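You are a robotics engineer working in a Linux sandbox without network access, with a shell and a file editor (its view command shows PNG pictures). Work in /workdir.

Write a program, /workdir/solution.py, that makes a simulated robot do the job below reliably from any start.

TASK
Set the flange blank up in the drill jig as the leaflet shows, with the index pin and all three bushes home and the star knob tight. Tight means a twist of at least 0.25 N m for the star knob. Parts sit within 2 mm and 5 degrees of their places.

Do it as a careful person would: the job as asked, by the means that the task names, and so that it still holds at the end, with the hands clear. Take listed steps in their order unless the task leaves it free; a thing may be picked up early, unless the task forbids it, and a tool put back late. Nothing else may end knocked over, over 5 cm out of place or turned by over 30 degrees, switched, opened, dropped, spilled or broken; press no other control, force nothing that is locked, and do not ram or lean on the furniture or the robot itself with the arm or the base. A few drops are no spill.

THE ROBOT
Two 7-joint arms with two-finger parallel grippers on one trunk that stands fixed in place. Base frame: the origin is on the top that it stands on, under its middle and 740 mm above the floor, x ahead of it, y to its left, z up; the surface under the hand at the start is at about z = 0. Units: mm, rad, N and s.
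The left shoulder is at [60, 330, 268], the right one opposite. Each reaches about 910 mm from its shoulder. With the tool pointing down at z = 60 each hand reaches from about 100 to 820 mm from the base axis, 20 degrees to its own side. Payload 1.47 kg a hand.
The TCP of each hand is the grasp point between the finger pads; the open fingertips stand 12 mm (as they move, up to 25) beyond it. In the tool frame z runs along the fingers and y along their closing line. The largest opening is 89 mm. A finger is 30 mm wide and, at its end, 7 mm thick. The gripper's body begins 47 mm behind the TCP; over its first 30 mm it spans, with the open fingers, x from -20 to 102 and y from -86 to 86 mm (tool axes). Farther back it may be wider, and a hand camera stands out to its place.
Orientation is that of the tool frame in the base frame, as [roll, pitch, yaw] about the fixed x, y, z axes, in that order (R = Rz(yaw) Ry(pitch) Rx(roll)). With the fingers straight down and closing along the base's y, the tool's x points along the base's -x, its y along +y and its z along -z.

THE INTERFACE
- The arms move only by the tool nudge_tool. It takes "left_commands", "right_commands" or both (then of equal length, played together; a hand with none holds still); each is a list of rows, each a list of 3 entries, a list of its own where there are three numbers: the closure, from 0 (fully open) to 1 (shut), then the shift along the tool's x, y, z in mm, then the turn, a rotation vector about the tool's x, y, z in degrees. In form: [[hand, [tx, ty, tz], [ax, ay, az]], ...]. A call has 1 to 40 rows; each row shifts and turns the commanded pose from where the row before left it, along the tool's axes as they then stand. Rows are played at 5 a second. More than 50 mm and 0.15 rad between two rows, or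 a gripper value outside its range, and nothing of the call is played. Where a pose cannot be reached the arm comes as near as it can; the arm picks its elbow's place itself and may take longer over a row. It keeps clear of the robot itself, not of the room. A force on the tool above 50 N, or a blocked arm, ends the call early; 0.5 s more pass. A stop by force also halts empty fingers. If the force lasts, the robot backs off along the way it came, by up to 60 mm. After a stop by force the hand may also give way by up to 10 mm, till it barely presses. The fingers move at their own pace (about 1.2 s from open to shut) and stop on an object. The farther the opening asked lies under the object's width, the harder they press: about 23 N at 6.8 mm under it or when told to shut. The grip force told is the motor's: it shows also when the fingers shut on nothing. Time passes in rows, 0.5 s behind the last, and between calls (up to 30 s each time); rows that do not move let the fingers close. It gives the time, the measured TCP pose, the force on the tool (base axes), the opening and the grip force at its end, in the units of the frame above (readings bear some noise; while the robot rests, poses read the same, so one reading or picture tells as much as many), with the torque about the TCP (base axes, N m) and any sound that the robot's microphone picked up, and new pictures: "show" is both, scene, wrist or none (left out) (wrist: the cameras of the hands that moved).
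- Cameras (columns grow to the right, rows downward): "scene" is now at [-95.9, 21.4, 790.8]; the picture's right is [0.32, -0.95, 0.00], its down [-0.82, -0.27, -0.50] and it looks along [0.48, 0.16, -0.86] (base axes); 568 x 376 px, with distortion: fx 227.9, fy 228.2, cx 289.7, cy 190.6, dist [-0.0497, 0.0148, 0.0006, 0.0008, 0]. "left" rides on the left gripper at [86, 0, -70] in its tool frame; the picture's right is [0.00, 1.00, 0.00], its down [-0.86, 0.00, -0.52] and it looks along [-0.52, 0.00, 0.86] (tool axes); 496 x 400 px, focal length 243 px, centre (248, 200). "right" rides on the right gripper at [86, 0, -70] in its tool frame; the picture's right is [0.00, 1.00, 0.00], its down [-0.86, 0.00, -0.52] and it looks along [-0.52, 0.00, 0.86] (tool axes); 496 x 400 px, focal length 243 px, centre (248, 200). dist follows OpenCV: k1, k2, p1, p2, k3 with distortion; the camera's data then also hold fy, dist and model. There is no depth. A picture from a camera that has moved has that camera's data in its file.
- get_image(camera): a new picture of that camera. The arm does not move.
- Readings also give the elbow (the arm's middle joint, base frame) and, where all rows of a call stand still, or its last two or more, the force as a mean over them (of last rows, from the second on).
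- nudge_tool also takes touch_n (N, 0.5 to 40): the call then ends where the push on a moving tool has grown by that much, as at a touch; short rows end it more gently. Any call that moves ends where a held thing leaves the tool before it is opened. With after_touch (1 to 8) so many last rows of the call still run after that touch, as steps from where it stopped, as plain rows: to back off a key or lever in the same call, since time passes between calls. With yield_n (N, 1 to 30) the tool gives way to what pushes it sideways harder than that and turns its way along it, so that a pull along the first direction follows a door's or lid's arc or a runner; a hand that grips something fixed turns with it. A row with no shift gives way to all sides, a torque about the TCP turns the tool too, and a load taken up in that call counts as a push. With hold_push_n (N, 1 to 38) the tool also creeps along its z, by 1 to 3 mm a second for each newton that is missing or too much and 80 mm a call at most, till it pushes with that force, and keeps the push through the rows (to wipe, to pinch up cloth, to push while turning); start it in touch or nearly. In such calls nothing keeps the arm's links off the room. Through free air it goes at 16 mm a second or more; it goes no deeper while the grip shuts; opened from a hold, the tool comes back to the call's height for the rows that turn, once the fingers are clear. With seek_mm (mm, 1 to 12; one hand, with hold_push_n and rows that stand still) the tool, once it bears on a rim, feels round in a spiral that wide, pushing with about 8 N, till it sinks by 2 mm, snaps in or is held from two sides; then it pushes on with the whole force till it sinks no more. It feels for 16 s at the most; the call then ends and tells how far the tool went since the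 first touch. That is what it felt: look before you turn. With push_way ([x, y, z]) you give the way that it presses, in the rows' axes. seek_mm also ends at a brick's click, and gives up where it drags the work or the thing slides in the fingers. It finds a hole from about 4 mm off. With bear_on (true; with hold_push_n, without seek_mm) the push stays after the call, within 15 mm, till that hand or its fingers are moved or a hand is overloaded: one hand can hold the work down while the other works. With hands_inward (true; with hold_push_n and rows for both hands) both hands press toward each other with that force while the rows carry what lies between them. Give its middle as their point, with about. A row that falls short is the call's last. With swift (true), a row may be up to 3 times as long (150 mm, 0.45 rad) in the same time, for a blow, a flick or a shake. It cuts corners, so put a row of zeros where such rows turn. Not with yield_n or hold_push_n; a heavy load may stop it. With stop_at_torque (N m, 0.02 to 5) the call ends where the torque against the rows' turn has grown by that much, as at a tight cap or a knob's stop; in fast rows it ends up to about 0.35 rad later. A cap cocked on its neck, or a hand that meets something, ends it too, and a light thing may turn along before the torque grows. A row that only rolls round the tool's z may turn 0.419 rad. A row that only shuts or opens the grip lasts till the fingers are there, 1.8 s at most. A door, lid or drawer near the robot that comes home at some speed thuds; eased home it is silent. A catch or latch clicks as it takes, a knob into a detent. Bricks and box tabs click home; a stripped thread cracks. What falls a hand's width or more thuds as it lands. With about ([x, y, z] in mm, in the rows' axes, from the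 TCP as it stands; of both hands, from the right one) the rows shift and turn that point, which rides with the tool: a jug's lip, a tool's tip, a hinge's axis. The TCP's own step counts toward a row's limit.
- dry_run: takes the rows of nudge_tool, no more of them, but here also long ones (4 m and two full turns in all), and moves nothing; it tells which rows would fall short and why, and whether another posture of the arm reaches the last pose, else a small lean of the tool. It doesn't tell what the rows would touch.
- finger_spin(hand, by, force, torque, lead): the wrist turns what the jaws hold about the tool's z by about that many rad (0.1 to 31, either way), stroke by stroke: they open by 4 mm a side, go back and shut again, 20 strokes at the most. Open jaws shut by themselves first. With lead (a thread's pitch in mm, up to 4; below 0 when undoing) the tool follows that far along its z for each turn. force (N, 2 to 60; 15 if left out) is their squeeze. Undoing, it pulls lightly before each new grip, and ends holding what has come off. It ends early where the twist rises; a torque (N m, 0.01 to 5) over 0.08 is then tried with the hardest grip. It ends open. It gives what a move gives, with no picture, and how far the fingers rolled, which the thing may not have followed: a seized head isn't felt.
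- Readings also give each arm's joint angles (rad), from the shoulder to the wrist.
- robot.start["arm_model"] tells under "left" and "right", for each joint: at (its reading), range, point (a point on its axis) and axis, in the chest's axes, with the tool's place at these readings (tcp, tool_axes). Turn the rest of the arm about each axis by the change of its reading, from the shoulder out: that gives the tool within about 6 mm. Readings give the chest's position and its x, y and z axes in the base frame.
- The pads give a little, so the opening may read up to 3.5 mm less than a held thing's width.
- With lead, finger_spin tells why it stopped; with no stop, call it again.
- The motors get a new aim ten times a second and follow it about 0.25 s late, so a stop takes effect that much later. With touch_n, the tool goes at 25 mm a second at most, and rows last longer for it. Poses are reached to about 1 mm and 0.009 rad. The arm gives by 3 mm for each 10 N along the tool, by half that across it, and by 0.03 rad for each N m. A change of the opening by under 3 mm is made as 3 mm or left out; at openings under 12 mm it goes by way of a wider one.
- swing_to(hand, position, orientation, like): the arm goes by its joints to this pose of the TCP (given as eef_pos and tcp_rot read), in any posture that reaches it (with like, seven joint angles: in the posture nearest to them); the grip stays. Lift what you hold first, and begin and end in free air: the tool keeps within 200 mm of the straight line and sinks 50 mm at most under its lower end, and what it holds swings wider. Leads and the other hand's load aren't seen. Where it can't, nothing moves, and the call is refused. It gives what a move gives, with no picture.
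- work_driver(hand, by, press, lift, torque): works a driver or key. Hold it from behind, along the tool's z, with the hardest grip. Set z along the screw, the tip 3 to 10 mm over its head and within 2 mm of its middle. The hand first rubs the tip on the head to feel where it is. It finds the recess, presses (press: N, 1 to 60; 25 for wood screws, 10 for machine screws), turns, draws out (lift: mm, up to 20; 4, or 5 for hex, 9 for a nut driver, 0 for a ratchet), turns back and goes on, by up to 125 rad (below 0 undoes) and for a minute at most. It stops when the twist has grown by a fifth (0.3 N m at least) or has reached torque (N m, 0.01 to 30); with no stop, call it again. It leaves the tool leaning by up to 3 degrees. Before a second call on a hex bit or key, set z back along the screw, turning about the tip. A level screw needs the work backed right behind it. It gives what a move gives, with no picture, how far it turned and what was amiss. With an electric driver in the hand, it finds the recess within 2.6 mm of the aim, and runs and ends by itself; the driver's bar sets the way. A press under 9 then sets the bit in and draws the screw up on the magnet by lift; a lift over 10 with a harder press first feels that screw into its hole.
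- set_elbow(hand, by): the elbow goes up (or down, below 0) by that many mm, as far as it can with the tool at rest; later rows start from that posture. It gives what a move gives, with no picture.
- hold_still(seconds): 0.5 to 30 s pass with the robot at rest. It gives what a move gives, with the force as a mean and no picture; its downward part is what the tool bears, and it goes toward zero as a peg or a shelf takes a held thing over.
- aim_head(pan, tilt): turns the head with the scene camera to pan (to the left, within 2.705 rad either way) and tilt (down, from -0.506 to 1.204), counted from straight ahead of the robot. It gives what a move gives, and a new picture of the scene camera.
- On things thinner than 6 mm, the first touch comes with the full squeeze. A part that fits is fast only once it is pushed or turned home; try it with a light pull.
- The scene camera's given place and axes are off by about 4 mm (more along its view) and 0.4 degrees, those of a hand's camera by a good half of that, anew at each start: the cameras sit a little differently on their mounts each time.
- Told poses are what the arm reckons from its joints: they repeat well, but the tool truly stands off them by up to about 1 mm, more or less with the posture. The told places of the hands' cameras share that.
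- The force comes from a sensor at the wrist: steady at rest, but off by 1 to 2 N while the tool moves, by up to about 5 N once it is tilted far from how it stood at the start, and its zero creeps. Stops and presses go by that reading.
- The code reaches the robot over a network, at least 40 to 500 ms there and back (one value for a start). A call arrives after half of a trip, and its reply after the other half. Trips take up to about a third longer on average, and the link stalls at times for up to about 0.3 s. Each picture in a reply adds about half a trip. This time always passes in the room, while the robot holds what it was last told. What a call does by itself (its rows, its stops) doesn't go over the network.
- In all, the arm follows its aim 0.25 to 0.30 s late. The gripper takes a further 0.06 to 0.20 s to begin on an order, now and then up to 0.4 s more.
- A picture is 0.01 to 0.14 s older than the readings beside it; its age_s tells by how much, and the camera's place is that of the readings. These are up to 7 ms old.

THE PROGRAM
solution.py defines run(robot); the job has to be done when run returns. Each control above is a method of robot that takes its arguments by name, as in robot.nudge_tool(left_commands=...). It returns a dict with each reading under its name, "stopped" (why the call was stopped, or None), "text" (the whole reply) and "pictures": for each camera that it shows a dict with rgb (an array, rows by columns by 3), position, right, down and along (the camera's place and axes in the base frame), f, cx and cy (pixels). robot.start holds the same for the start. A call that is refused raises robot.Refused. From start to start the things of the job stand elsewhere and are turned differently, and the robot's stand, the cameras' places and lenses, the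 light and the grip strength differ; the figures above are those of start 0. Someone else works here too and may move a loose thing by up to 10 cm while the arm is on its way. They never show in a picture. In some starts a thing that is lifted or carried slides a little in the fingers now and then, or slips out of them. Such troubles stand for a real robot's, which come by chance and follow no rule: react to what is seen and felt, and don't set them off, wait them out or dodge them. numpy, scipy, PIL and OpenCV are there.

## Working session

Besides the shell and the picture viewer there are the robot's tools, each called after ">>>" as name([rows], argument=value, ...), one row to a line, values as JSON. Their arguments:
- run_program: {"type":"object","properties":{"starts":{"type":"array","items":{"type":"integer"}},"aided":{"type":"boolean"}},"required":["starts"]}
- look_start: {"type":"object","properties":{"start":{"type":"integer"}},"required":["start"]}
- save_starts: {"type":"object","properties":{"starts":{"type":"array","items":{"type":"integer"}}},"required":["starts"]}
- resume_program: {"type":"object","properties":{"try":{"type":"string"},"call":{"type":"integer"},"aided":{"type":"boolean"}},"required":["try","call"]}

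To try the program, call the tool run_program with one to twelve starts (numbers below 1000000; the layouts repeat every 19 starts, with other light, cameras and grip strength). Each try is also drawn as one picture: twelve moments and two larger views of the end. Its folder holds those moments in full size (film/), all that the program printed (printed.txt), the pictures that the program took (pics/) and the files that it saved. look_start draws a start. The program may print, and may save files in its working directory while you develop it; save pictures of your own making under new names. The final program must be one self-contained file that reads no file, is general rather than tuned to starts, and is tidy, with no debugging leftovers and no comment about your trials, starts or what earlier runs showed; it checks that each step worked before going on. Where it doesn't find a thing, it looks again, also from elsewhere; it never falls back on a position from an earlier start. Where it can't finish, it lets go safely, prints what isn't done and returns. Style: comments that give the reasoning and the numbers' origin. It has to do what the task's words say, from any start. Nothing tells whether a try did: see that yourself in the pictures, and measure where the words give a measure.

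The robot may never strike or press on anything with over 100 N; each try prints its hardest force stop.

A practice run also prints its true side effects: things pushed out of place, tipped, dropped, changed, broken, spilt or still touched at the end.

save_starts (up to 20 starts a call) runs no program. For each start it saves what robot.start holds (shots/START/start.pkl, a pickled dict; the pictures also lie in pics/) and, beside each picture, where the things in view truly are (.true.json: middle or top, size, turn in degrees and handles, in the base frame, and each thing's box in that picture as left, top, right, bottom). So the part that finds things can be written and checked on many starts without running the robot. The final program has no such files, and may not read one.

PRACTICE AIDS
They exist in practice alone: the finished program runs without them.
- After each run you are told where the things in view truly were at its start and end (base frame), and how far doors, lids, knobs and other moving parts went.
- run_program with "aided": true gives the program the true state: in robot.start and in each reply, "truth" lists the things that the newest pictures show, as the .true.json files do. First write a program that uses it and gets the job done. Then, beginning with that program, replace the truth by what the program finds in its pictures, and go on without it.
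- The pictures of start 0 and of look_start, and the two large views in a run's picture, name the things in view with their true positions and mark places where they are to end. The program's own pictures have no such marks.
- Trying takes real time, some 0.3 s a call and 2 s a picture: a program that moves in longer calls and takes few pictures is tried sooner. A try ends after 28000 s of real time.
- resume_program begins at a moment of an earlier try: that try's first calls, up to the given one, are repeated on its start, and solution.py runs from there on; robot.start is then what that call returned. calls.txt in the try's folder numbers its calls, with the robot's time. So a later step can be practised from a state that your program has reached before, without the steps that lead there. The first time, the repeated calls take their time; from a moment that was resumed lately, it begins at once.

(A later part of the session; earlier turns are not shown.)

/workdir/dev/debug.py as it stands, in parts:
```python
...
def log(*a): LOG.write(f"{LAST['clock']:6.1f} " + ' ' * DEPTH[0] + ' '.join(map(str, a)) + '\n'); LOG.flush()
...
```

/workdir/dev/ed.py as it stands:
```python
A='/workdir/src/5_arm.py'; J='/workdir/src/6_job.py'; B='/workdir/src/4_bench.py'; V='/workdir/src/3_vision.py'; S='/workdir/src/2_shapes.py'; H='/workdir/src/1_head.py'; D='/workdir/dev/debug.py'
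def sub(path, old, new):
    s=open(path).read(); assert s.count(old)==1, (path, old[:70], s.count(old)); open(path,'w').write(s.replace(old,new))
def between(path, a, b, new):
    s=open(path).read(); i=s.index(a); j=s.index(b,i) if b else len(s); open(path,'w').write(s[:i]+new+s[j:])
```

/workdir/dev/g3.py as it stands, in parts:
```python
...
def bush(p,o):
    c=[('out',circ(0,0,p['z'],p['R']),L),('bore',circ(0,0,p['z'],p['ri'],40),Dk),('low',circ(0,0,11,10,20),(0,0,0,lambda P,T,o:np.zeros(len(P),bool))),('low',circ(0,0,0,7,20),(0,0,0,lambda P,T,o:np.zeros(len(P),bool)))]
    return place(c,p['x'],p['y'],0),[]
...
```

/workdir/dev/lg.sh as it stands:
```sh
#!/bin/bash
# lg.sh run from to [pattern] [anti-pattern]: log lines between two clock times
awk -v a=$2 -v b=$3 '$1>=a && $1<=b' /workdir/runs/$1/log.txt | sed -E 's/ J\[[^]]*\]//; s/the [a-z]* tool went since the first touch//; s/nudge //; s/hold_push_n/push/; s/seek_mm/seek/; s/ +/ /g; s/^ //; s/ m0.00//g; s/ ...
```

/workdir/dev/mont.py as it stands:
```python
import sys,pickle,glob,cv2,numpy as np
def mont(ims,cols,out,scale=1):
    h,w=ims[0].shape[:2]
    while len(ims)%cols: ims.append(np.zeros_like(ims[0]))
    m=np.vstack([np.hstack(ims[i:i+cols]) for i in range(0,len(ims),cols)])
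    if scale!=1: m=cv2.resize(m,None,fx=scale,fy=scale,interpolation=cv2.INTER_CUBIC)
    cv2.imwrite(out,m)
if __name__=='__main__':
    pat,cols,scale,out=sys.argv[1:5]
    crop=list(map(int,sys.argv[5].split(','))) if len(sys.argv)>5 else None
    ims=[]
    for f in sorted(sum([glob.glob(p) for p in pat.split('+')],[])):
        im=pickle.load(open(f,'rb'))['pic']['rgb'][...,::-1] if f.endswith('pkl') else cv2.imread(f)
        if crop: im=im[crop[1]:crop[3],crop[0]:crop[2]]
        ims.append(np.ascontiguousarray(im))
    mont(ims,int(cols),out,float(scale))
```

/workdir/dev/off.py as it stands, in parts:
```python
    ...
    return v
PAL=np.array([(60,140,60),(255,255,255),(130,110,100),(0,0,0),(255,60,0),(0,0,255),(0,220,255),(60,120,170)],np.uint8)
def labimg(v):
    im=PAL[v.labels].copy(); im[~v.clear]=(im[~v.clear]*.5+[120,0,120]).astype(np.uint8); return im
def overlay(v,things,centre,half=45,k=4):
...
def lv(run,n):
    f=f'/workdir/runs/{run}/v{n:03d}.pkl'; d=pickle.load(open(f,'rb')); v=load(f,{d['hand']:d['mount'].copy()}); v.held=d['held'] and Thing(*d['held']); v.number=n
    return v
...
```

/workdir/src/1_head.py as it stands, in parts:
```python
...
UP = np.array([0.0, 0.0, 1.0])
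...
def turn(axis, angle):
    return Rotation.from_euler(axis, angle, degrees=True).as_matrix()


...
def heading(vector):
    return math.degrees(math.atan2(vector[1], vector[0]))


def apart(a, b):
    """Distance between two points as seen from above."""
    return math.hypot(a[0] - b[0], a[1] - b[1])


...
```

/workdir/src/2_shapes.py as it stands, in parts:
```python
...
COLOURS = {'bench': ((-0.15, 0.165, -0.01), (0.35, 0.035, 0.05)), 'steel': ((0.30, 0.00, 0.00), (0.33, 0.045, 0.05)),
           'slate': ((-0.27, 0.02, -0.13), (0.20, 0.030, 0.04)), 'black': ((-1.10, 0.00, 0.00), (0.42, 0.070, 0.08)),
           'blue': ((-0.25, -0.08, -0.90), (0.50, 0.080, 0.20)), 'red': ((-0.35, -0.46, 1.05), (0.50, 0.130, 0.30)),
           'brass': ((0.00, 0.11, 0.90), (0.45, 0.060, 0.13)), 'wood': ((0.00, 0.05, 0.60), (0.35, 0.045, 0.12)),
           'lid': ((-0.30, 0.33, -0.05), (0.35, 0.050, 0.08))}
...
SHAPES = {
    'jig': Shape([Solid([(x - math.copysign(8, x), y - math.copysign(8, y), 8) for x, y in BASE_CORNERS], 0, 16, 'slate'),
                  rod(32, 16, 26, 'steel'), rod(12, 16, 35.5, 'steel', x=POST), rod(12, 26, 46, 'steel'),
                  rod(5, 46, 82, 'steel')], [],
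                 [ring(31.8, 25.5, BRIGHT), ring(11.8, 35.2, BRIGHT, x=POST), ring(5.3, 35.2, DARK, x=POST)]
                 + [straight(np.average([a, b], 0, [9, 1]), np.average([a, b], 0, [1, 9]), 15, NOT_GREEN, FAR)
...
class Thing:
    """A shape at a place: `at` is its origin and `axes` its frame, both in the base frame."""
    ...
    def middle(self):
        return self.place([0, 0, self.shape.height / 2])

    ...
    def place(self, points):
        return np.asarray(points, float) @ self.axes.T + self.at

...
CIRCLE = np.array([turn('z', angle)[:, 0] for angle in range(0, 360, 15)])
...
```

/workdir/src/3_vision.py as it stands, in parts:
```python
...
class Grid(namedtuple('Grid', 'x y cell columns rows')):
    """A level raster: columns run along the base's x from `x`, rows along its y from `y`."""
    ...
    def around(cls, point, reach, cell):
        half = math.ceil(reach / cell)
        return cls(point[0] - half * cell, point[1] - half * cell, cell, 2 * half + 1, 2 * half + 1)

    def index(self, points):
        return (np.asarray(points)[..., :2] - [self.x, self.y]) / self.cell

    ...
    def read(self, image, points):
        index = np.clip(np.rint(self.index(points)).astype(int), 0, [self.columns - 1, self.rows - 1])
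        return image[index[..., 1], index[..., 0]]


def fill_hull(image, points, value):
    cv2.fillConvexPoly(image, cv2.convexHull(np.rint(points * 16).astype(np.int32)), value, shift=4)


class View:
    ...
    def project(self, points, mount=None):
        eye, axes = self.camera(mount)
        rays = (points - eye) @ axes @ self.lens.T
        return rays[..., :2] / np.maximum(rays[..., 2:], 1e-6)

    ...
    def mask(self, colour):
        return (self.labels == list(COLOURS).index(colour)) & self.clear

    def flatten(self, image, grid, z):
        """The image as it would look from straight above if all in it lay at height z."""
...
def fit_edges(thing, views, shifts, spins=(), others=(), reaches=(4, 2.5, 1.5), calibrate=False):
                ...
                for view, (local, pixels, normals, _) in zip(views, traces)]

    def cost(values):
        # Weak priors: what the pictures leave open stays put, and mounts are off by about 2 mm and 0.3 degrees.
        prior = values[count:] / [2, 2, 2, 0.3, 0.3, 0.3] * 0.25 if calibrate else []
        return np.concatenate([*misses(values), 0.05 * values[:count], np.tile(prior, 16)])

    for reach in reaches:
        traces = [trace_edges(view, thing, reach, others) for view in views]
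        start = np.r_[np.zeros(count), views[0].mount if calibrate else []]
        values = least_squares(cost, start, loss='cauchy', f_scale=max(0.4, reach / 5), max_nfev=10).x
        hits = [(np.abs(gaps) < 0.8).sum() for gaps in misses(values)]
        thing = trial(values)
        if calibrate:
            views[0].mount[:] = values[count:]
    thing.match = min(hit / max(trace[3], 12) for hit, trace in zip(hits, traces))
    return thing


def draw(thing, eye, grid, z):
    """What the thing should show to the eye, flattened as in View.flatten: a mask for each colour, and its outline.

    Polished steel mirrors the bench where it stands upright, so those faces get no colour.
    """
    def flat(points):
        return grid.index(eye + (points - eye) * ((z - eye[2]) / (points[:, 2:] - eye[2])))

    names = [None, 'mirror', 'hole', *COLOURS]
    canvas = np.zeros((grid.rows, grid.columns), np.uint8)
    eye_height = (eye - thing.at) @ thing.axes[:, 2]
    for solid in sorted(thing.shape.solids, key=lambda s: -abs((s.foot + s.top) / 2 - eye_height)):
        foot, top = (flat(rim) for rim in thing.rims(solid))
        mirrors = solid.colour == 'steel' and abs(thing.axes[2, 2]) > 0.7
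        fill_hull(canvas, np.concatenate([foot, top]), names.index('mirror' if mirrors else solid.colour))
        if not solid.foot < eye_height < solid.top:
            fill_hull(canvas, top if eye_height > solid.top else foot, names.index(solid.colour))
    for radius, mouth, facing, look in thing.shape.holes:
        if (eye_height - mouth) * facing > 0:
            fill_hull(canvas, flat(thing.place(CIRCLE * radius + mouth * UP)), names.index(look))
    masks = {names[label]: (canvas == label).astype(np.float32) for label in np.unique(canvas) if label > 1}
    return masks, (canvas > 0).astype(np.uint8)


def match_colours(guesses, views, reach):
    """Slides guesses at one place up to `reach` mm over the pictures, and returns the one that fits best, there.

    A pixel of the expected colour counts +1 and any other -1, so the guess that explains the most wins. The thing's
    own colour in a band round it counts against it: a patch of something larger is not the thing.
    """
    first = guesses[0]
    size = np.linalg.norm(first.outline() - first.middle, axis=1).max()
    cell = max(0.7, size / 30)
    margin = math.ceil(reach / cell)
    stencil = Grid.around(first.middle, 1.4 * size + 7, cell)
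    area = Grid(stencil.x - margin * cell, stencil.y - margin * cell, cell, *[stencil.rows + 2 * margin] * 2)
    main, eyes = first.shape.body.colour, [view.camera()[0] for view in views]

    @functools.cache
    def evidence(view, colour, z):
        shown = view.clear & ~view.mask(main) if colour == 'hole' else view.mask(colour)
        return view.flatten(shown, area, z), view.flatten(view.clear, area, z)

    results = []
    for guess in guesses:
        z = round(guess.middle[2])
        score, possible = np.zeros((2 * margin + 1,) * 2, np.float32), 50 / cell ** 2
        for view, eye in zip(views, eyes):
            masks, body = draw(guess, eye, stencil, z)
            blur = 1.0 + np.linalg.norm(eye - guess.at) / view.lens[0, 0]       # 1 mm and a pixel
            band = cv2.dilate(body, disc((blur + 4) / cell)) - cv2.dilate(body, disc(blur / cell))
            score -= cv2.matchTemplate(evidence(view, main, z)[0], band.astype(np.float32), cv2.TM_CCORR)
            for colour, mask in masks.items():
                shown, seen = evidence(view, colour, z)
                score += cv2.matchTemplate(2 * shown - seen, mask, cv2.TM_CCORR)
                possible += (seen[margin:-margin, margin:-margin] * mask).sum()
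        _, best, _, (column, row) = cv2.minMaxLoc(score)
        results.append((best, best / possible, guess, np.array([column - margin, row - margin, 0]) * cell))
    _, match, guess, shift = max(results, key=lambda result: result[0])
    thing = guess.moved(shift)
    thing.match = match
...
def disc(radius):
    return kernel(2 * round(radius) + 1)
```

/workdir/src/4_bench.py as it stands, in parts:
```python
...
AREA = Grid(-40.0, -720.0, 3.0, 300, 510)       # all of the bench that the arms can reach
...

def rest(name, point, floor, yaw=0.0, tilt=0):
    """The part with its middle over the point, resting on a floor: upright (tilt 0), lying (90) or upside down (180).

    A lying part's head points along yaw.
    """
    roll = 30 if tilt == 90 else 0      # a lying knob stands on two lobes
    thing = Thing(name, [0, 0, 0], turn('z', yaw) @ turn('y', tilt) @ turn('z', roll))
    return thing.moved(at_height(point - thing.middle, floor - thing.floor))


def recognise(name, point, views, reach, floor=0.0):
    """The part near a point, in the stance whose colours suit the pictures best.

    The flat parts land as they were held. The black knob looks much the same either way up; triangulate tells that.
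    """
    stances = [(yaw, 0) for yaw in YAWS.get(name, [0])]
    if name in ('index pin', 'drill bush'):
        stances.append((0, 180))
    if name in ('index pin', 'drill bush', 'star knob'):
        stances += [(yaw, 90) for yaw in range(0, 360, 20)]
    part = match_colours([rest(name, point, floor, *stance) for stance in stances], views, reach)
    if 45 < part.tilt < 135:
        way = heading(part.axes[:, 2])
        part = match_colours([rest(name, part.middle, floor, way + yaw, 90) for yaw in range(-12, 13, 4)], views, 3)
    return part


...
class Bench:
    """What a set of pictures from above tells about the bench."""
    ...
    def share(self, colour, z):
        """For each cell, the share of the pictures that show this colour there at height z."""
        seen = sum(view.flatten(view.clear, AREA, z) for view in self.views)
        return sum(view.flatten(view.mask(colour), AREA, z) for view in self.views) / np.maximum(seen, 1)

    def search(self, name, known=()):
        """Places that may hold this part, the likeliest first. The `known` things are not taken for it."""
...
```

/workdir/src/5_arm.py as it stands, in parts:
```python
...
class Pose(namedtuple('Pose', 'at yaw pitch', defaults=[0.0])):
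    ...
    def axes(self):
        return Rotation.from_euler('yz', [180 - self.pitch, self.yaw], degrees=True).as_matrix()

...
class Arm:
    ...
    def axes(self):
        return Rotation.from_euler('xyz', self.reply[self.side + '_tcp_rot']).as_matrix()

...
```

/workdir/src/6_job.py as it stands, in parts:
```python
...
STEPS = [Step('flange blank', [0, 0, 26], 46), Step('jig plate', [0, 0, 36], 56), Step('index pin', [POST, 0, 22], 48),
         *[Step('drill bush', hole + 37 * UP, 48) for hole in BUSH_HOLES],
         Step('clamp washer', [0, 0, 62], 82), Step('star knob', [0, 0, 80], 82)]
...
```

```bash
cd /workdir; W=175 N=46 dev/lg.sh 019_start74 165 640 'plan|sight|set_down|pick|touch|!!|= survey' | sed -E 's/= survey .*<bush/= survey <bush/; s/\| STOP.*/STOP/; s/<washer.*//'
```

```text
165.5 = plan (R W(w20 p0 rNone) P([559.9 -269.0 38.0] y-30 p0) 42) 
185.4 = plan (R W(w20 p0 rNone) P([562.1 -271.9 38.0] y105 p0) 42) 
191.6 = sight <bush [561.6 -267.2 0.0] m0.71> TRUE [560 -267 12] y-53.0 t0 
194.5 = sight <bush [561.7 -266.1 0.0] m0.73> TRUE [560 -267 12] y-53.0 t0 
194.5 > pick R <bush [561.7 -266.1 0.0] m0.73> W(w20 p0 rNone)
197.9 . R 5 {touch_n: 6} [562.4 -267.7 38.3] w42.2 F[0.3 0.1 -0.1] 
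217.8 = plan (R W(w20 p0 rNone) P([287.3 -117.4 38.0] y-105 p0) 42) 
222.1 = sight <bush [284.7 -115.1 0.0] m0.66> TRUE [284 -116 12] y-174.0 t0 
225.0 = sight <bush [284.4 -115.9 0.0] m0.93> TRUE [284 -116 12] y-174.0 t0 
225.0 > pick R <bush [284.4 -115.9 0.0] m0.93> W(w20 p0 rNone)
228.4 . R 5 {touch_n: 6} [284.7 -114.4 37.5] w42.2 F[0.3 0.1 -0.1] 
253.7 = plan (L W(w23 p20 r20) P([519.0 151.9 31.0] y82 p20) 35) 
260.2 = sight <bush [516.6 150.0 23.0] y180.0 t180.0 m0.42> TRUE [517 150 12] y-91.0 t180 
263.0 = sight <bush [516.4 149.4 23.0] y180.0 t180.0> TRUE [517 150 12] y-91.0 t180 
263.0 = plan (L W(w14 p0 r-60) P([512.4 142.5 39.4] y60 p0) 36) 
267.2 = sight <bush [517.1 150.1 23.0] y180.0 t180.0 m0.61> TRUE [517 150 12] y-91.0 t180 
270.0 = sight <bush [516.7 150.2 23.0] y180.0 t180.0> TRUE [517 150 12] y-91.0 t180 
270.0 > pick L <bush [516.7 150.2 23.0] y180.0 t180.0> W(w14 p0 r-60)
273.2 . L 4 {touch_n: 6} [513.2 143.6 38.8] w35.9 F[-0.2 -0.1 0.5] 
274.8 > set_down L
285.8 . L 4 {touch_n: 3} [346.2 344.9 33.8] w14.1 F[-0.5 -0.5 0.3] STOP
288.6 = plan (L W(w20 p0 r0) P([363.5 364.2 27.0] y-130 p0) 42) 
293.6 !! sight the drill bush is not where it was
334.2 = survey <bush [807.5 -48.1 10.0] y-96.0 t90.0 m0.48> 
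334.2 !! plan no hand can get at the drill bush
373.0 = survey <bush [346.0 341.9 10.0] y28.0 t90.0 m0.49> 
378.6 = plan (L W(w20 p0 r0) P([361.1 349.9 27.0] y-152 p0) 42) 
384.9 !! sight the drill bush is not where it was
420.2 = survey <bush [-27.8 722.1 10.0] y72.0 t90.0 m0.63> 
420.2 !! plan no hand can get at the drill bush
460.7 = survey <bush [790.9 -61.3 10.0] y-12.0 t90.0 m0.48> 
460.7 !! plan no hand can get at the drill bush
499.6 = survey <bush [54.9 730.3 10.0] y8.0 t90.0 m0.62> 
499.6 !! plan no hand can get at the drill bush
536.7 = survey <bush [651.0 525.6 10.0] y116.0 t90.0 m0.44> 
536.7 !! plan no hand can get at the drill bush
575.0 = survey <bush [686.6 637.7 10.0] y16.0 t90.0 m0.75> 
582.4 = plan (L W(w23 p0 r0) P([697.7 640.9 26.9] y106 p0) 45) 
587.0 = sight <bush [693.6 640.5 10.0] y16.0 t90.0 m0.70> TRUE [359 347 10] y-86.0 t75 
589.8 = sight <bush [693.6 641.2 10.0] y16.0 t90.0 m0.70> TRUE [359 347 10] y-86.0 t75 
589.8 > pick L <bush [693.6 641.2 10.0] y16.0 t90.0 m0.70> W(w23 p0 r0)
593.8 . L 7 {touch_n: 6} [704.9 643.8 36.0] w44.8 F[-0.4 0.2 0.6] STOP
593.8 !! pick something is in the way of the fingers at the drill bush
596.0 !! plan no hand can get at the drill bush
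629.8 = survey <bush [686.9 637.5 10.0] y20.0 t90.0 m0.21> 
629.8 !! plan no hand can get at the drill bush
```

```bash
cd /workdir && cat > dev/t_ly.py <<'E'
exec(open('/workdir/dev/off.py').read())
import re
def looks(run,t0,t1):
    return [int(re.search(r'look v(\d+)',l)[1]) for l in open(f'/workdir/runs/{run}/log.txt') if '. look v' in l and t0<=float(l.split()[0])<=t1]
if __name__=='__main__':
    sets=[('019_start74',looks('019_start74',290,294)+looks('019_start74',380,385),[359,347,10]),('018_start38',looks('018_start38',208,213),[495,-13,10]),('018_start38',looks('018_start38',226,231),[559,-119,10])]
    top=[];bot=[]
    for run,ns,c in sets:
        for n in ns:
            v=lv(run,n); im=overlay(v,[],c,27,4); top.append(im)
            u=np.rint(v.project(np.array(c,float))).astype(int); L=np.pad(labimg(v),((40,40),(40,40),(0,0)))[u[1]+13:u[1]+67,u[0]+13:u[0]+67]; bot.append(cv2.resize(L,(216,216),interpolation=cv2.INTER_NEAREST))
    t2=[];b2=[]
    c=[359,347,10]
    for n in looks('019_start74',296,335)[:4]+looks('019_start74',387,421)[:2]:
        v=lv('019_start74',n); t2.append(overlay(v,[],c,18,6)); u=np.rint(v.project(np.array(c,float))).astype(int); L=np.pad(labimg(v),((400,400),(400,400),(0,0)))[u[1]+382:u[1]+418,u[0]+382:u[0]+418]; b2.append(cv2.resize(L,(216,216),interpolation=cv2.INTER_NEAREST))
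    print(sets)
    cv2.imwrite('/workdir/pics/a.png',np.vstack([np.hstack(x) for x in (top,bot,t2,b2)]))
E
python3 dev/t_ly.py
```

```text
Traceback (most recent call last):
  File "/workdir/dev/t_ly.py", line 15, in <module>
    v=lv('019_start74',n); t2.append(overlay(v,[],c,18,6)); u=np.rint(v.project(np.array(c,float))).astype(int); L=np.pad(labimg(v),((400,400),(400,400),(0,0)))[u[1]+382:u[1]+418,u[0]+382:u[0]+418]; b2.append(cv2.resize(L,(216,216),interpolation=cv2.INTER_NEAREST))
                                                                                                                          ~~~~~~^^^
  File "<string>", line 13, in labimg
IndexError: index 8 is out of bounds for axis 0 with size 8
```

View /workdir/pics/a.png

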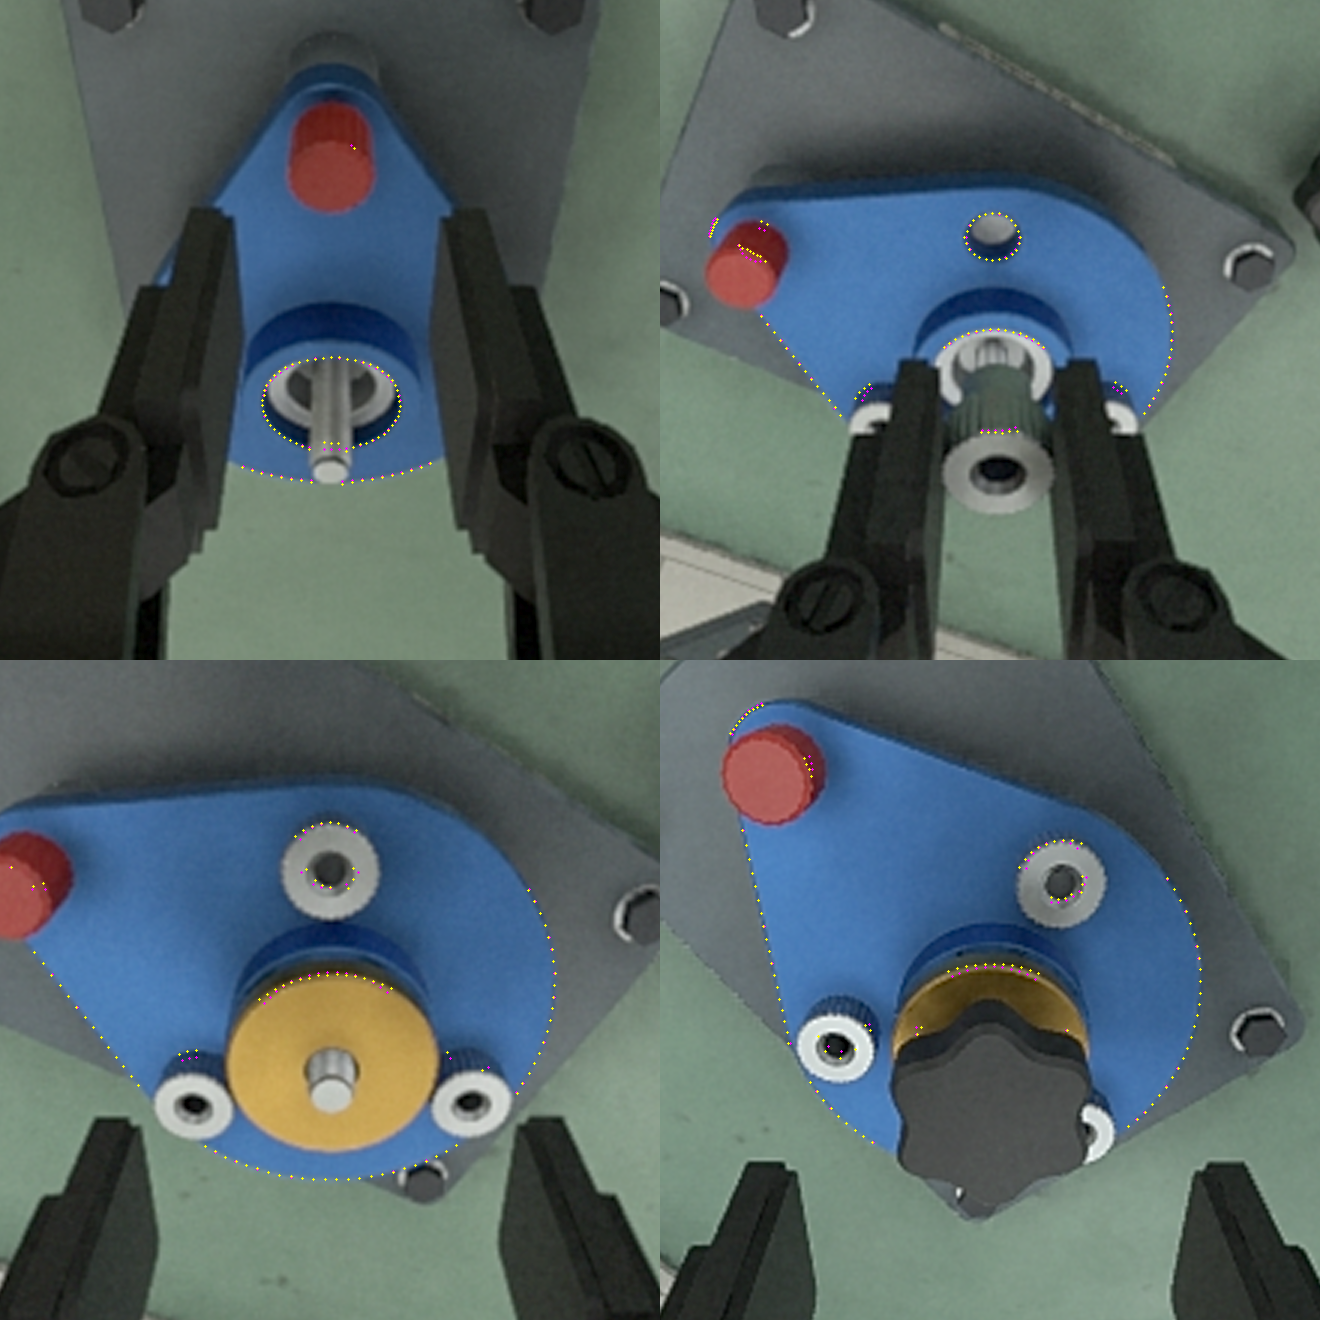

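```bash
cd /workdir && sed -i 's/(60,120,170)\],np.uint8)/(60,120,170),(0,255,0)],np.uint8)/' dev/off.py && python3 dev/t_ly.py
```

```text
[('019_start74', [41, 58], [359, 347, 10]), ('018_start38', [37, 38], [495, -13, 10]), ('018_start38', [39, 40], [559, -119, 10])]
```

View /workdir/pics/a.png

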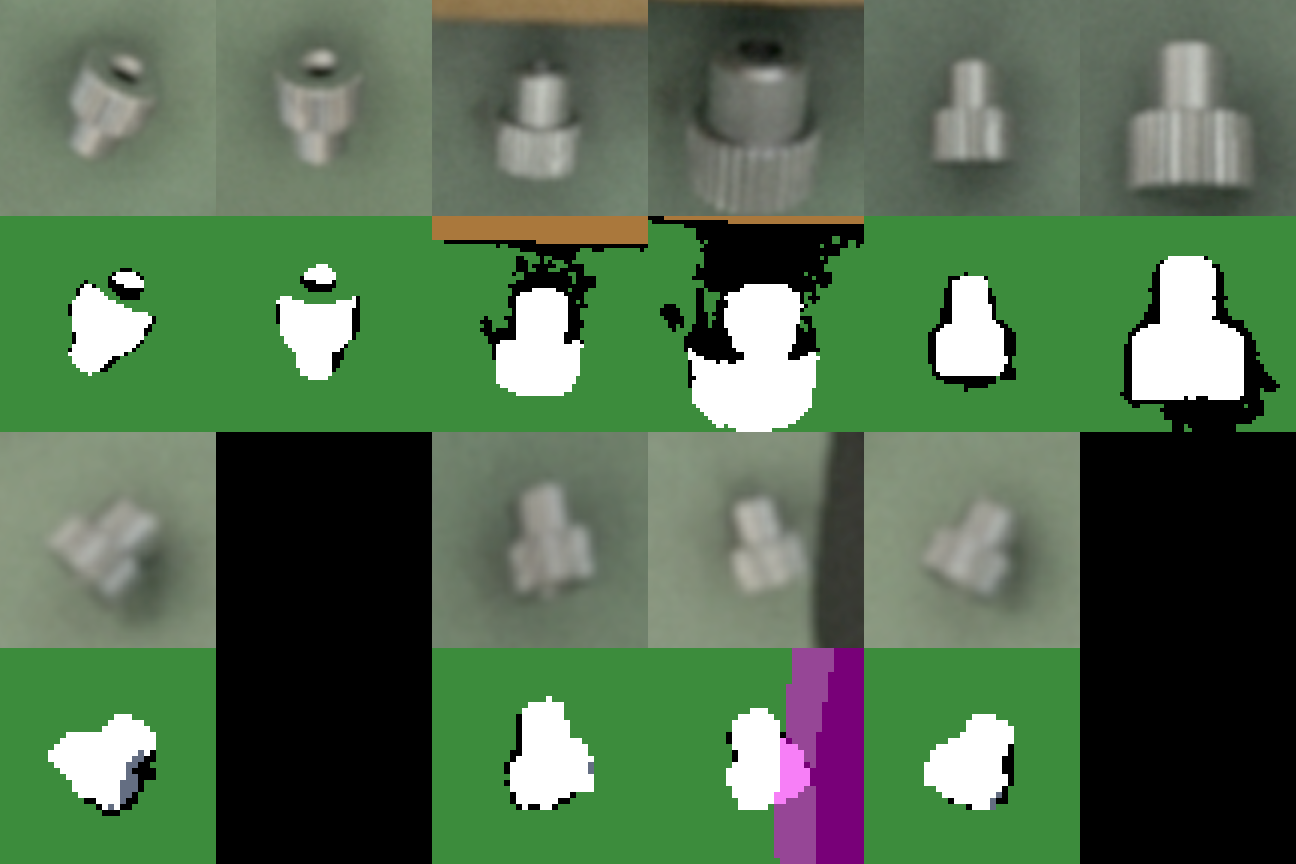

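```bash
cd /workdir && cat > dev/t_ly2.py <<'E'
exec(open('/workdir/dev/t_ly.py').read().split("if __name__")[0])
run='019_start74'; vs=[lv(run,n) for n in looks(run,538,575.5)]
b=Bench(vs,[np.array([60,330,0]),np.array([60,-330,0])])
im=np.dstack([b.bare*120]*3).astype(np.uint8); im[b.wood]=(60,120,170); im[b.barred>0]=(90,0,90); st=b.share('steel',10); im[st>.5]=(255,255,255)
for p in ([807,-48],[-27,722],[55,730],[651,525],[686,637],[359,347]): cv2.circle(im,tuple(np.rint(AREA.index(p)).astype(int).tolist()),9,(0,0,255),1)
im=cv2.resize(im[::-1],None,fx=1.4,fy=1.4,interpolation=cv2.INTER_NEAREST)
v=lv(run,looks(run,586,588)[0]); a=overlay(v,[],[700,640,8],89,2); u=np.rint(v.project(np.array([700,640,8.]))).astype(int)
L=cv2.resize(np.pad(labimg(v),((100,100),(100,100),(0,0)))[u[1]+11:u[1]+189,u[0]+11:u[0]+189],None,fx=2,fy=2,interpolation=cv2.INTER_NEAREST)
r=np.vstack([a,L]); r2=cv2.resize(vs[1].raw[...,::-1],(440,356)); r3=cv2.resize(labimg(vs[1]),(440,356),interpolation=cv2.INTER_NEAREST)
cv2.imwrite('/workdir/pics/a.png',np.hstack([im[:712],r,np.vstack([r2,r3])]))
E
python3 dev/t_ly2.py
```

```text
(no output)
```

View /workdir/pics/a.png

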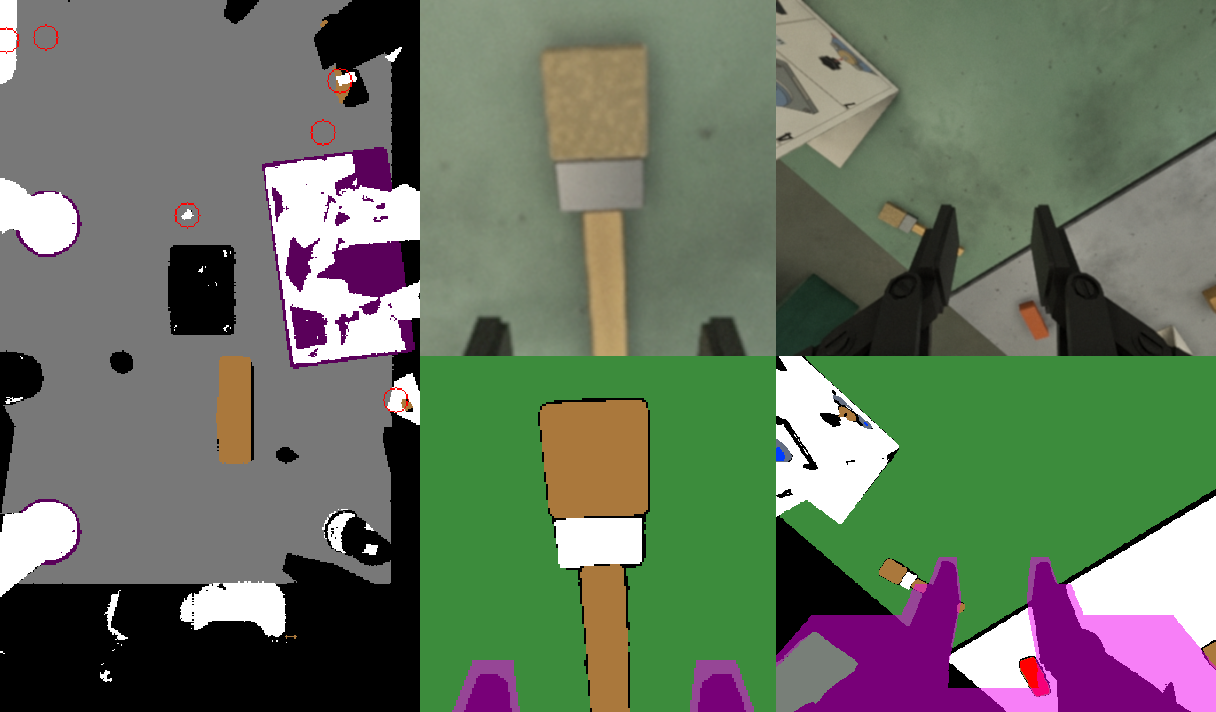

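```bash
cd /workdir && cat > dev/t_sv.py <<'E'
exec(open('/workdir/dev/off.py').read())
import re,os
from multiprocessing import Pool
cv2.setNumThreads(1)
def surveys(run,limit=4):
    out=[];cur=None
    for l in open(f'{run}/log.txt'):
        if '> survey' in l: cur=[]
        elif '= survey' in l and cur: out.append(cur); cur=None
        elif cur is not None and '. look v' in l: cur.append(int(re.search(r'look v(\d+)',l)[1]))
    return [(os.path.basename(run),x) for x in out[:limit] if len(x)==8]
def one(job):
    run,ns=job; vs=[lv(run,n) for n in ns]; T={}
    if not vs[0].truth: return ''
    for v in vs:
        for t in v.truth: 
            if not any(u['name']==t['name'] and apart(u['centre'],t['centre'])<8 for u in T.values()): T[len(T)]=t
    T=list(T.values()); b=Bench(vs,[np.array([60,330,0]),np.array([60,-330,0])]); jig=b.search('jig')[0]
    seated=[t for t in T if t['name'] in SHAPES and apart(t['centre'],jig.at)<80 and t['centre'][2]>35]
    known=[jig]+([Thing('jig plate',jig.at+36*UP,jig.axes)] if any(t['name']=='jig plate' for t in seated) else []); out=[]
    for name in dict.fromkeys(s.name for s in STEPS):
        true=[t for t in T if t['name']==name and t not in seated]
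        if not true: continue
        found=b.search(name,known); good=[];bad=[]
        for p in found:
            t=min(true,key=lambda t:apart(t['centre'],p.middle))
            if apart(t['centre'],p.middle)<(25 if name=='jig plate' else 10):
                good.append(p); known.append(p)
                if abs(t['tilt']-p.tilt)>30: out.append(f"STANCE {name.split()[-1]} {t['tilt']}/{p.tilt:.0f}")
                if t['tilt']>20: out.append(f"[t{t['tilt']} {p.match:.2f}]")
            else: bad.append(p)
        lo=min([p.match for p in good],default=-1); hi=max([p.match for p in bad],default=-1)
        if len(good)<len(true): out.append(f'MISS {name}')
        if lo<.4 or hi>lo-.3: out.append(f"{name.split()[-1]} {lo:.2f}"+(f">{hi:.2f}@{bad[0].middle[0]:.0f},{bad[0].middle[1]:.0f}" if hi>.15 else ''))
    return f'{run[4:]}/{ns[0]}: '+' '.join(out) if out else ''
if __name__=='__main__':
    jobs=[j for r in sorted(glob.glob('/workdir/runs/'+(sys.argv[1] if len(sys.argv)>1 else '01[6-9]*'))) if os.path.exists(r+'/log.txt') for j in surveys(r,1 if 'start55' in r else 8)]
    print(len(jobs),'surveys'); print(*[x for x in Pool(2).map(one,jobs) if x],sep='\n')
E
time python3 dev/t_sv.py
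python3 - <<'E'
exec(open('/workdir/dev/ed.py').read())
between(V,'''    Polished steel mirrors the bench where''','''    masks = {names''','''    Polished steel looks bright where it mirrors the ceiling. Where it mirrors the bench, it gets no colour.
    """
    def flat(points):
        return grid.index(eye + (points - eye) * ((z - eye[2]) / (points[:, 2:] - eye[2])))

    def bright(normals):
        facing = normals @ ray
        return (facing < 0) & (ray[2] - 2 * facing * normals[..., 2] > 0)

    names = [None, 'mirror', 'hole', *COLOURS]
    canvas = np.zeros((grid.rows, grid.columns), np.uint8)
    ray = (thing.middle - eye) / np.linalg.norm(thing.middle - eye)
    eye_height = (eye - thing.at) @ thing.axes[:, 2]
    for solid in sorted(thing.shape.solids, key=lambda s: -abs((s.foot + s.top) / 2 - eye_height)):
        rims = np.array([flat(rim) for rim in thing.rims(solid)])
        colour, dull = names.index(solid.colour), solid.colour != 'steel'
        fill_hull(canvas, rims.reshape(-1, 2), colour if dull else names.index('mirror'))
        if not dull and (wall := bright(CIRCLE @ thing.axes.T)).any():
            fill_hull(canvas, rims[:, wall].reshape(-1, 2), colour)
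        if not solid.foot < eye_height < solid.top:
            end = int(eye_height > solid.top)
            shows = dull or bright(thing.axes[:, 2] * (2 * end - 1))
            fill_hull(canvas, rims[end], colour if shows else names.index('mirror'))
    for radius, mouth, facing, look in thing.shape.holes:
        if (eye_height - mouth) * facing > 0:
            dark = look == 'hole' and bright(thing.axes[:, 2] * facing)
            fill_hull(canvas, flat(thing.place(CIRCLE * radius + mouth * UP)), names.index('hole' if dark else 'mirror'))
''')
sub(V,'''            band = cv2.dilate(body, disc((blur + 4) / cell)) - cv2.dilate(body, disc(blur / cell))
            score -= cv2.matchTemplate(evidence(view, main, z)[0], band.astype(np.float32), cv2.TM_CCORR)
''','''            band = cv2.dilate(body, disc((blur + width) / cell)) - cv2.dilate(body, disc(blur / cell))
            foreign = evidence(view, main, z)[0] + (evidence(view, 'wood', z)[0] / 2 if main == 'steel' else 0)
            score -= cv2.matchTemplate(foreign, band.astype(np.float32), cv2.TM_CCORR)
''')
sub(V,"    stencil = Grid.around(first.middle, 1.4 * size + 7, cell)\n","    stencil = Grid.around(first.middle, 1.4 * size + 10, cell)\n")
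sub(V,"for view in views]\n\n    @functools.cache","for view in views]\n    width = 4 if main == 'black' else 7         # of the band; shadows are black too\n\n    @functools.cache")
sub(V,"own colour in a band round it counts against it: a patch of something larger is not the thing.","own colour in a band round it counts against it: a patch of something larger is not the thing. So does wood round\n    steel, by half, since the brush's ferrule is the size of a bush.")
sub(B,"    roll = 30 if tilt == 90 else 0 ","    roll = 30 if 0 < tilt < 180 else 0 ")
sub(B,"upright (tilt 0), lying (90) or upside down (180).","upright (tilt 0), lying or upside down (180).")
sub(B,'''    if name in ('index pin', 'drill bush', 'star knob'):
        stances += [(yaw, 90) for yaw in range(0, 360, 20)]
''','''    stances += [(yaw, tilt) for yaw in range(0, 360, 20) for tilt in LYING_TILTS.get(name, [])]
''')
sub(B,"way + yaw, 90) for","way + yaw, part.tilt) for")
sub(B,"\n\ndef rest(",'''# A toppled part lies level on its head, or on the rims of head and foot: the pin then slopes by 9 degrees, the bush by
# 15 and the knob by 32. The pictures do not tell the small slopes from level, so the mean stands for both.
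LYING_TILTS = {'index pin': [86], 'drill bush': [82], 'star knob': [58, 90]}


def rest(''')
E
time python3 dev/t_sv.py
```

```text
34 surveys
34 surveysmultiprocessing.pool.RemoteTraceback: 
"""
Traceback (most recent call last):
  File "/workdir/dev/t_sv.py", line 18, in one
    T=list(T.values()); b=Bench(vs,[np.array([60,330,0]),np.array([60,-330,0])]); jig=b.search('jig')[0]
                                                                                      ~~~~~~~~~~~~~~~^^^
IndexError: list index out of range
"""

The above exception was the direct cause of the following exception:

Traceback (most recent call last):
  File "/workdir/dev/t_sv.py", line 38, in <module>
    print(len(jobs),'surveys'); print(*[x for x in Pool(2).map(one,jobs) if x],sep='\n')
                                                   ~~~~~~~~~~~^^^^^^^^^^
IndexError: list index out of range

real	0m50.962s
user	1m34.657s
sys	0m1.664s
multiprocessing.pool.RemoteTraceback: 
"""
Traceback (most recent call last):
  File "/workdir/dev/t_sv.py", line 18, in one
    T=list(T.values()); b=Bench(vs,[np.array([60,330,0]),np.array([60,-330,0])]); jig=b.search('jig')[0]
                                                                                      ~~~~~~~~~~~~~~~^^^
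IndexError: list index out of range
"""

The above exception was the direct cause of the following exception:

Traceback (most recent call last):
  File "/workdir/dev/t_sv.py", line 38, in <module>
    print(len(jobs),'surveys'); print(*[x for x in Pool(2).map(one,jobs) if x],sep='\n')
                                                   ~~~~~~~~~~~^^^^^^^^^^
IndexError: list index out of range

real	0m54.382s
user	1m43.724s
sys	0m1.421s
```

```bash
cd /workdir && python3 - <<'E'
exec(open('/workdir/dev/ed.py').read())
sub('dev/t_sv.py',"jig=b.search('jig')[0]","m=re.search(r'survey +\\(<jig \\[(\\S+) (\\S+) \\S+ y(\\S+)',open(f'/workdir/runs/{run}/log.txt').read()); jig=Thing('jig',[float(m[1]),float(m[2]),0],turn('z',float(m[3])))\n    jm=b.search('jig')[0].match if ns[0]==1 else 1")
sub('dev/t_sv.py',"else []); out=[]","else []); out=[f'jig {jm:.2f}']*int(jm<.55)")
E
time python3 dev/t_sv.py 2>&1 | tail -40
```

```text
34 surveys
start33/1: jig 0.54 bush 0.39
start25/1: jig 0.52 bush 0.27 STANCE knob 0/58
start25/21: STANCE knob 0/58
start29/25: STANCE knob 0/58
start29/51: [t180 0.03] bush 0.03 STANCE knob 0/90
start38/1: [t90 0.77]
start49/1: STANCE bush 0/180 bush 0.32 washer 0.30
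start55/1: [t180 0.57] STANCE knob 0/58
start58/1: STANCE knob 0/58
start59/1: jig 0.49
start60/1: jig 0.55 bush 0.32
start74/1: STANCE bush 180/82 [t180 0.62] bush 0.38
start74/42: [t75 0.84] STANCE knob 0/58
start74/50: [t75 0.89] STANCE knob 0/58
start74/59: [t75 0.89] STANCE knob 0/58
start74/67: [t75 0.85] STANCE knob 0/58
start74/75: [t75 0.89] STANCE knob 0/58
start74/83: [t75 0.88] STANCE knob 0/58
start74/91: [t75 0.83] STANCE knob 0/58
real	0m45.880s
user	1m25.535s
sys	0m1.525s
```

```bash
cd /workdir && python3 - <<'E'
exec(open('/workdir/dev/ed.py').read())
sub(V,'''            band = cv2.dilate(body, disc((blur + width) / cell)) - cv2.dilate(body, disc(blur / cell))
            foreign = evidence(view, main, z)[0] + (evidence(view, 'wood', z)[0] / 2 if main == 'steel' else 0)
            score -= cv2.matchTemplate(foreign, band.astype(np.float32), cv2.TM_CCORR)
''','''            band = cv2.dilate(body, disc((blur + 4) / cell)) - cv2.dilate(body, disc(blur / cell))
            score -= cv2.matchTemplate(evidence(view, main, z)[0], band.astype(np.float32), cv2.TM_CCORR)
''')
sub(V,"1.4 * size + 10, cell","1.4 * size + 7, cell")
sub(V,"    width = 4 if main == 'black' else 7         # of the band; shadows are black too\n","")
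sub(V," So does wood round\n    steel, by half, since the brush's ferrule is the size of a bush.","")
sub(V,'''        shown = view.clear & ~view.mask(main) if colour == 'hole' else view.mask(colour)
        return view.flatten(shown, area, z), view.flatten(view.clear, area, z)
''','''        shown = view.flatten(view.clear & ~view.mask(main) if colour == 'hole' else view.mask(colour), area, z)
        if colour == 'steel':       # steel between two pieces of wood is the brush's ferrule
            wood = cv2.erode(view.flatten(view.mask('wood'), area, z), disc(2 / cell))
            shown *= 1 - cv2.morphologyEx(wood, cv2.MORPH_CLOSE, disc(25 / cell), borderValue=0)
        return shown, view.flatten(view.clear, area, z)
''')
E
time python3 dev/t_sv.py 2>&1 | tail -40 | grep -v "start74/[5-8]"
cat > dev/t_ly3.py <<'E'
exec(open('/workdir/dev/t_ly.py').read().split("if __name__")[0])
def show(p): return f'{p.middle} y{heading(p.axes[:,2]):.0f} t{p.tilt:.0f} m{p.match:.2f}'
for run,ns,c in [('019_start74',[41],[359,347,10]),('019_start74',[58],[359,347,10]),('018_start38',[37],[495,-13,10]),('018_start38',[37,38],[495,-13,10]),('018_start38',[39],[559,-119,10]),('018_start38',[39,40],[559,-119,10]),('019_start74',looks('019_start74',586,588),[700,641,10]),('019_start74',looks('019_start74',586,590),[700,641,10])]:
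    t=time.process_time(); print(run,ns,c,show(recognise('drill bush',np.array(c,float),[lv(run,n) for n in ns],40 if len(ns)==1 else 8)),f'{time.process_time()-t:.1f}s')
E
python3 dev/t_ly3.py
```

```text
34 surveys
start33/1: jig 0.54 bush 0.41>0.39@707,495
start43/1: bush 0.49>0.23@660,642
start43/19: bush 0.61>0.43@662,646
start25/1: jig 0.52 bush 0.27>0.19@708,390 STANCE knob 0/58
start25/21: STANCE knob 0/58
start29/1: bush 0.61>0.37@610,539
start29/25: STANCE knob 0/58
start29/51: [t180 0.48] bush 0.48>0.31@609,539 STANCE knob 0/90
start38/1: [t90 0.87] bush 0.62>0.42@-50,676
start42/1: bush 0.45>0.35@612,595
start49/1: STANCE bush 0/180 bush 0.32>0.27@658,643 washer 0.30
start55/1: [t180 0.57] STANCE knob 0/58
start58/1: bush 0.59>0.37@662,542 STANCE knob 0/58
start59/1: jig 0.49
start60/1: jig 0.55 bush 0.33>0.33@705,496
start74/1: STANCE bush 180/82 [t180 0.62] bush 0.38>0.22@715,650
start74/42: [t75 0.84] STANCE knob 0/58
start74/91: [t75 0.83] STANCE knob 0/58
019_start74 [41] [359, 347, 10] [359.7  349.1    9.97] y28 t82 m0.71 0.2s
019_start74 [58] [359, 347, 10] [359.7  347.7    9.97] y16 t82 m0.61 0.2s
018_start38 [37] [495, -13, 10] [496.4  -13.     9.97] y4 t82 m0.82 0.2s
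018_start38 [37, 38] [495, -13, 10] [496.4  -12.3    9.97] y4 t82 m0.80 0.2s
018_start38 [39] [559, -119, 10] [ 559.7  -121.8     9.97] y-68 t82 m0.80 0.2s
018_start38 [39, 40] [559, -119, 10] [ 559.7  -121.8     9.97] y-68 t82 m0.88 0.3s
019_start74 [99] [700, 641, 10] [712.6  644.5    9.97] y120 t82 m0.43 0.2s
019_start74 [99, 100] [700, 641, 10] [711.9  642.4    9.97] y-88 t82 m0.32 0.3s
real	0m53.226s
user	1m37.592s
sys	0m1.481s
```

```bash
cd /workdir && python3 - <<'E'
exec(open('/workdir/dev/ed.py').read())
between(V,"        if colour == 'steel':       # steel between","        return shown,","""        if colour == 'steel':       # steel between two pieces of wood is the brush's ferrule, the size of a bush
            wood = np.argwhere(cv2.erode(view.flatten(view.mask('wood'), area, z), disc(2 / cell)) > 0.5)
            if len(wood) and first.name == 'drill bush':
                fill_hull(shown, wood[:, ::-1], 0)
""")
sub(V,"        if colour == 'steel':       # steel between two pieces of wood is the brush's ferrule, the size of a bush\n","        if first.name == 'drill bush':      # steel between two pieces of wood is the brush's ferrule\n")
sub(V,"if len(wood) and first.name == 'drill bush':","if len(wood):")
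E
python3 dev/t_sv.py 2>&1 | tail -40 | grep -v "start74/[5-8]" | sed 's/STANCE knob.*//' | grep -v ': $'; python3 dev/t_ly3.py | tail -2
```

```text
34 surveys
start33/1: jig 0.54
start25/1: jig 0.52 bush 0.27 
start29/51: [t180 0.48] 
start38/1: [t90 0.87] bush 0.62>0.42@-50,676
start49/1: STANCE bush 0/180 bush 0.32 washer 0.30
start55/1: [t180 0.57] 
start59/1: jig 0.49
start60/1: jig 0.55 bush 0.33
start74/1: STANCE bush 180/82 [t180 0.62] bush 0.38
start74/42: [t75 0.84] 
start74/91: [t75 0.83] 
019_start74 [99] [700, 641, 10] [714.   644.5    9.97] y-80 t82 m-0.08 0.1s
019_start74 [99, 100] [700, 641, 10] [711.9  646.6    9.97] y-108 t82 m-0.38 0.2s
```

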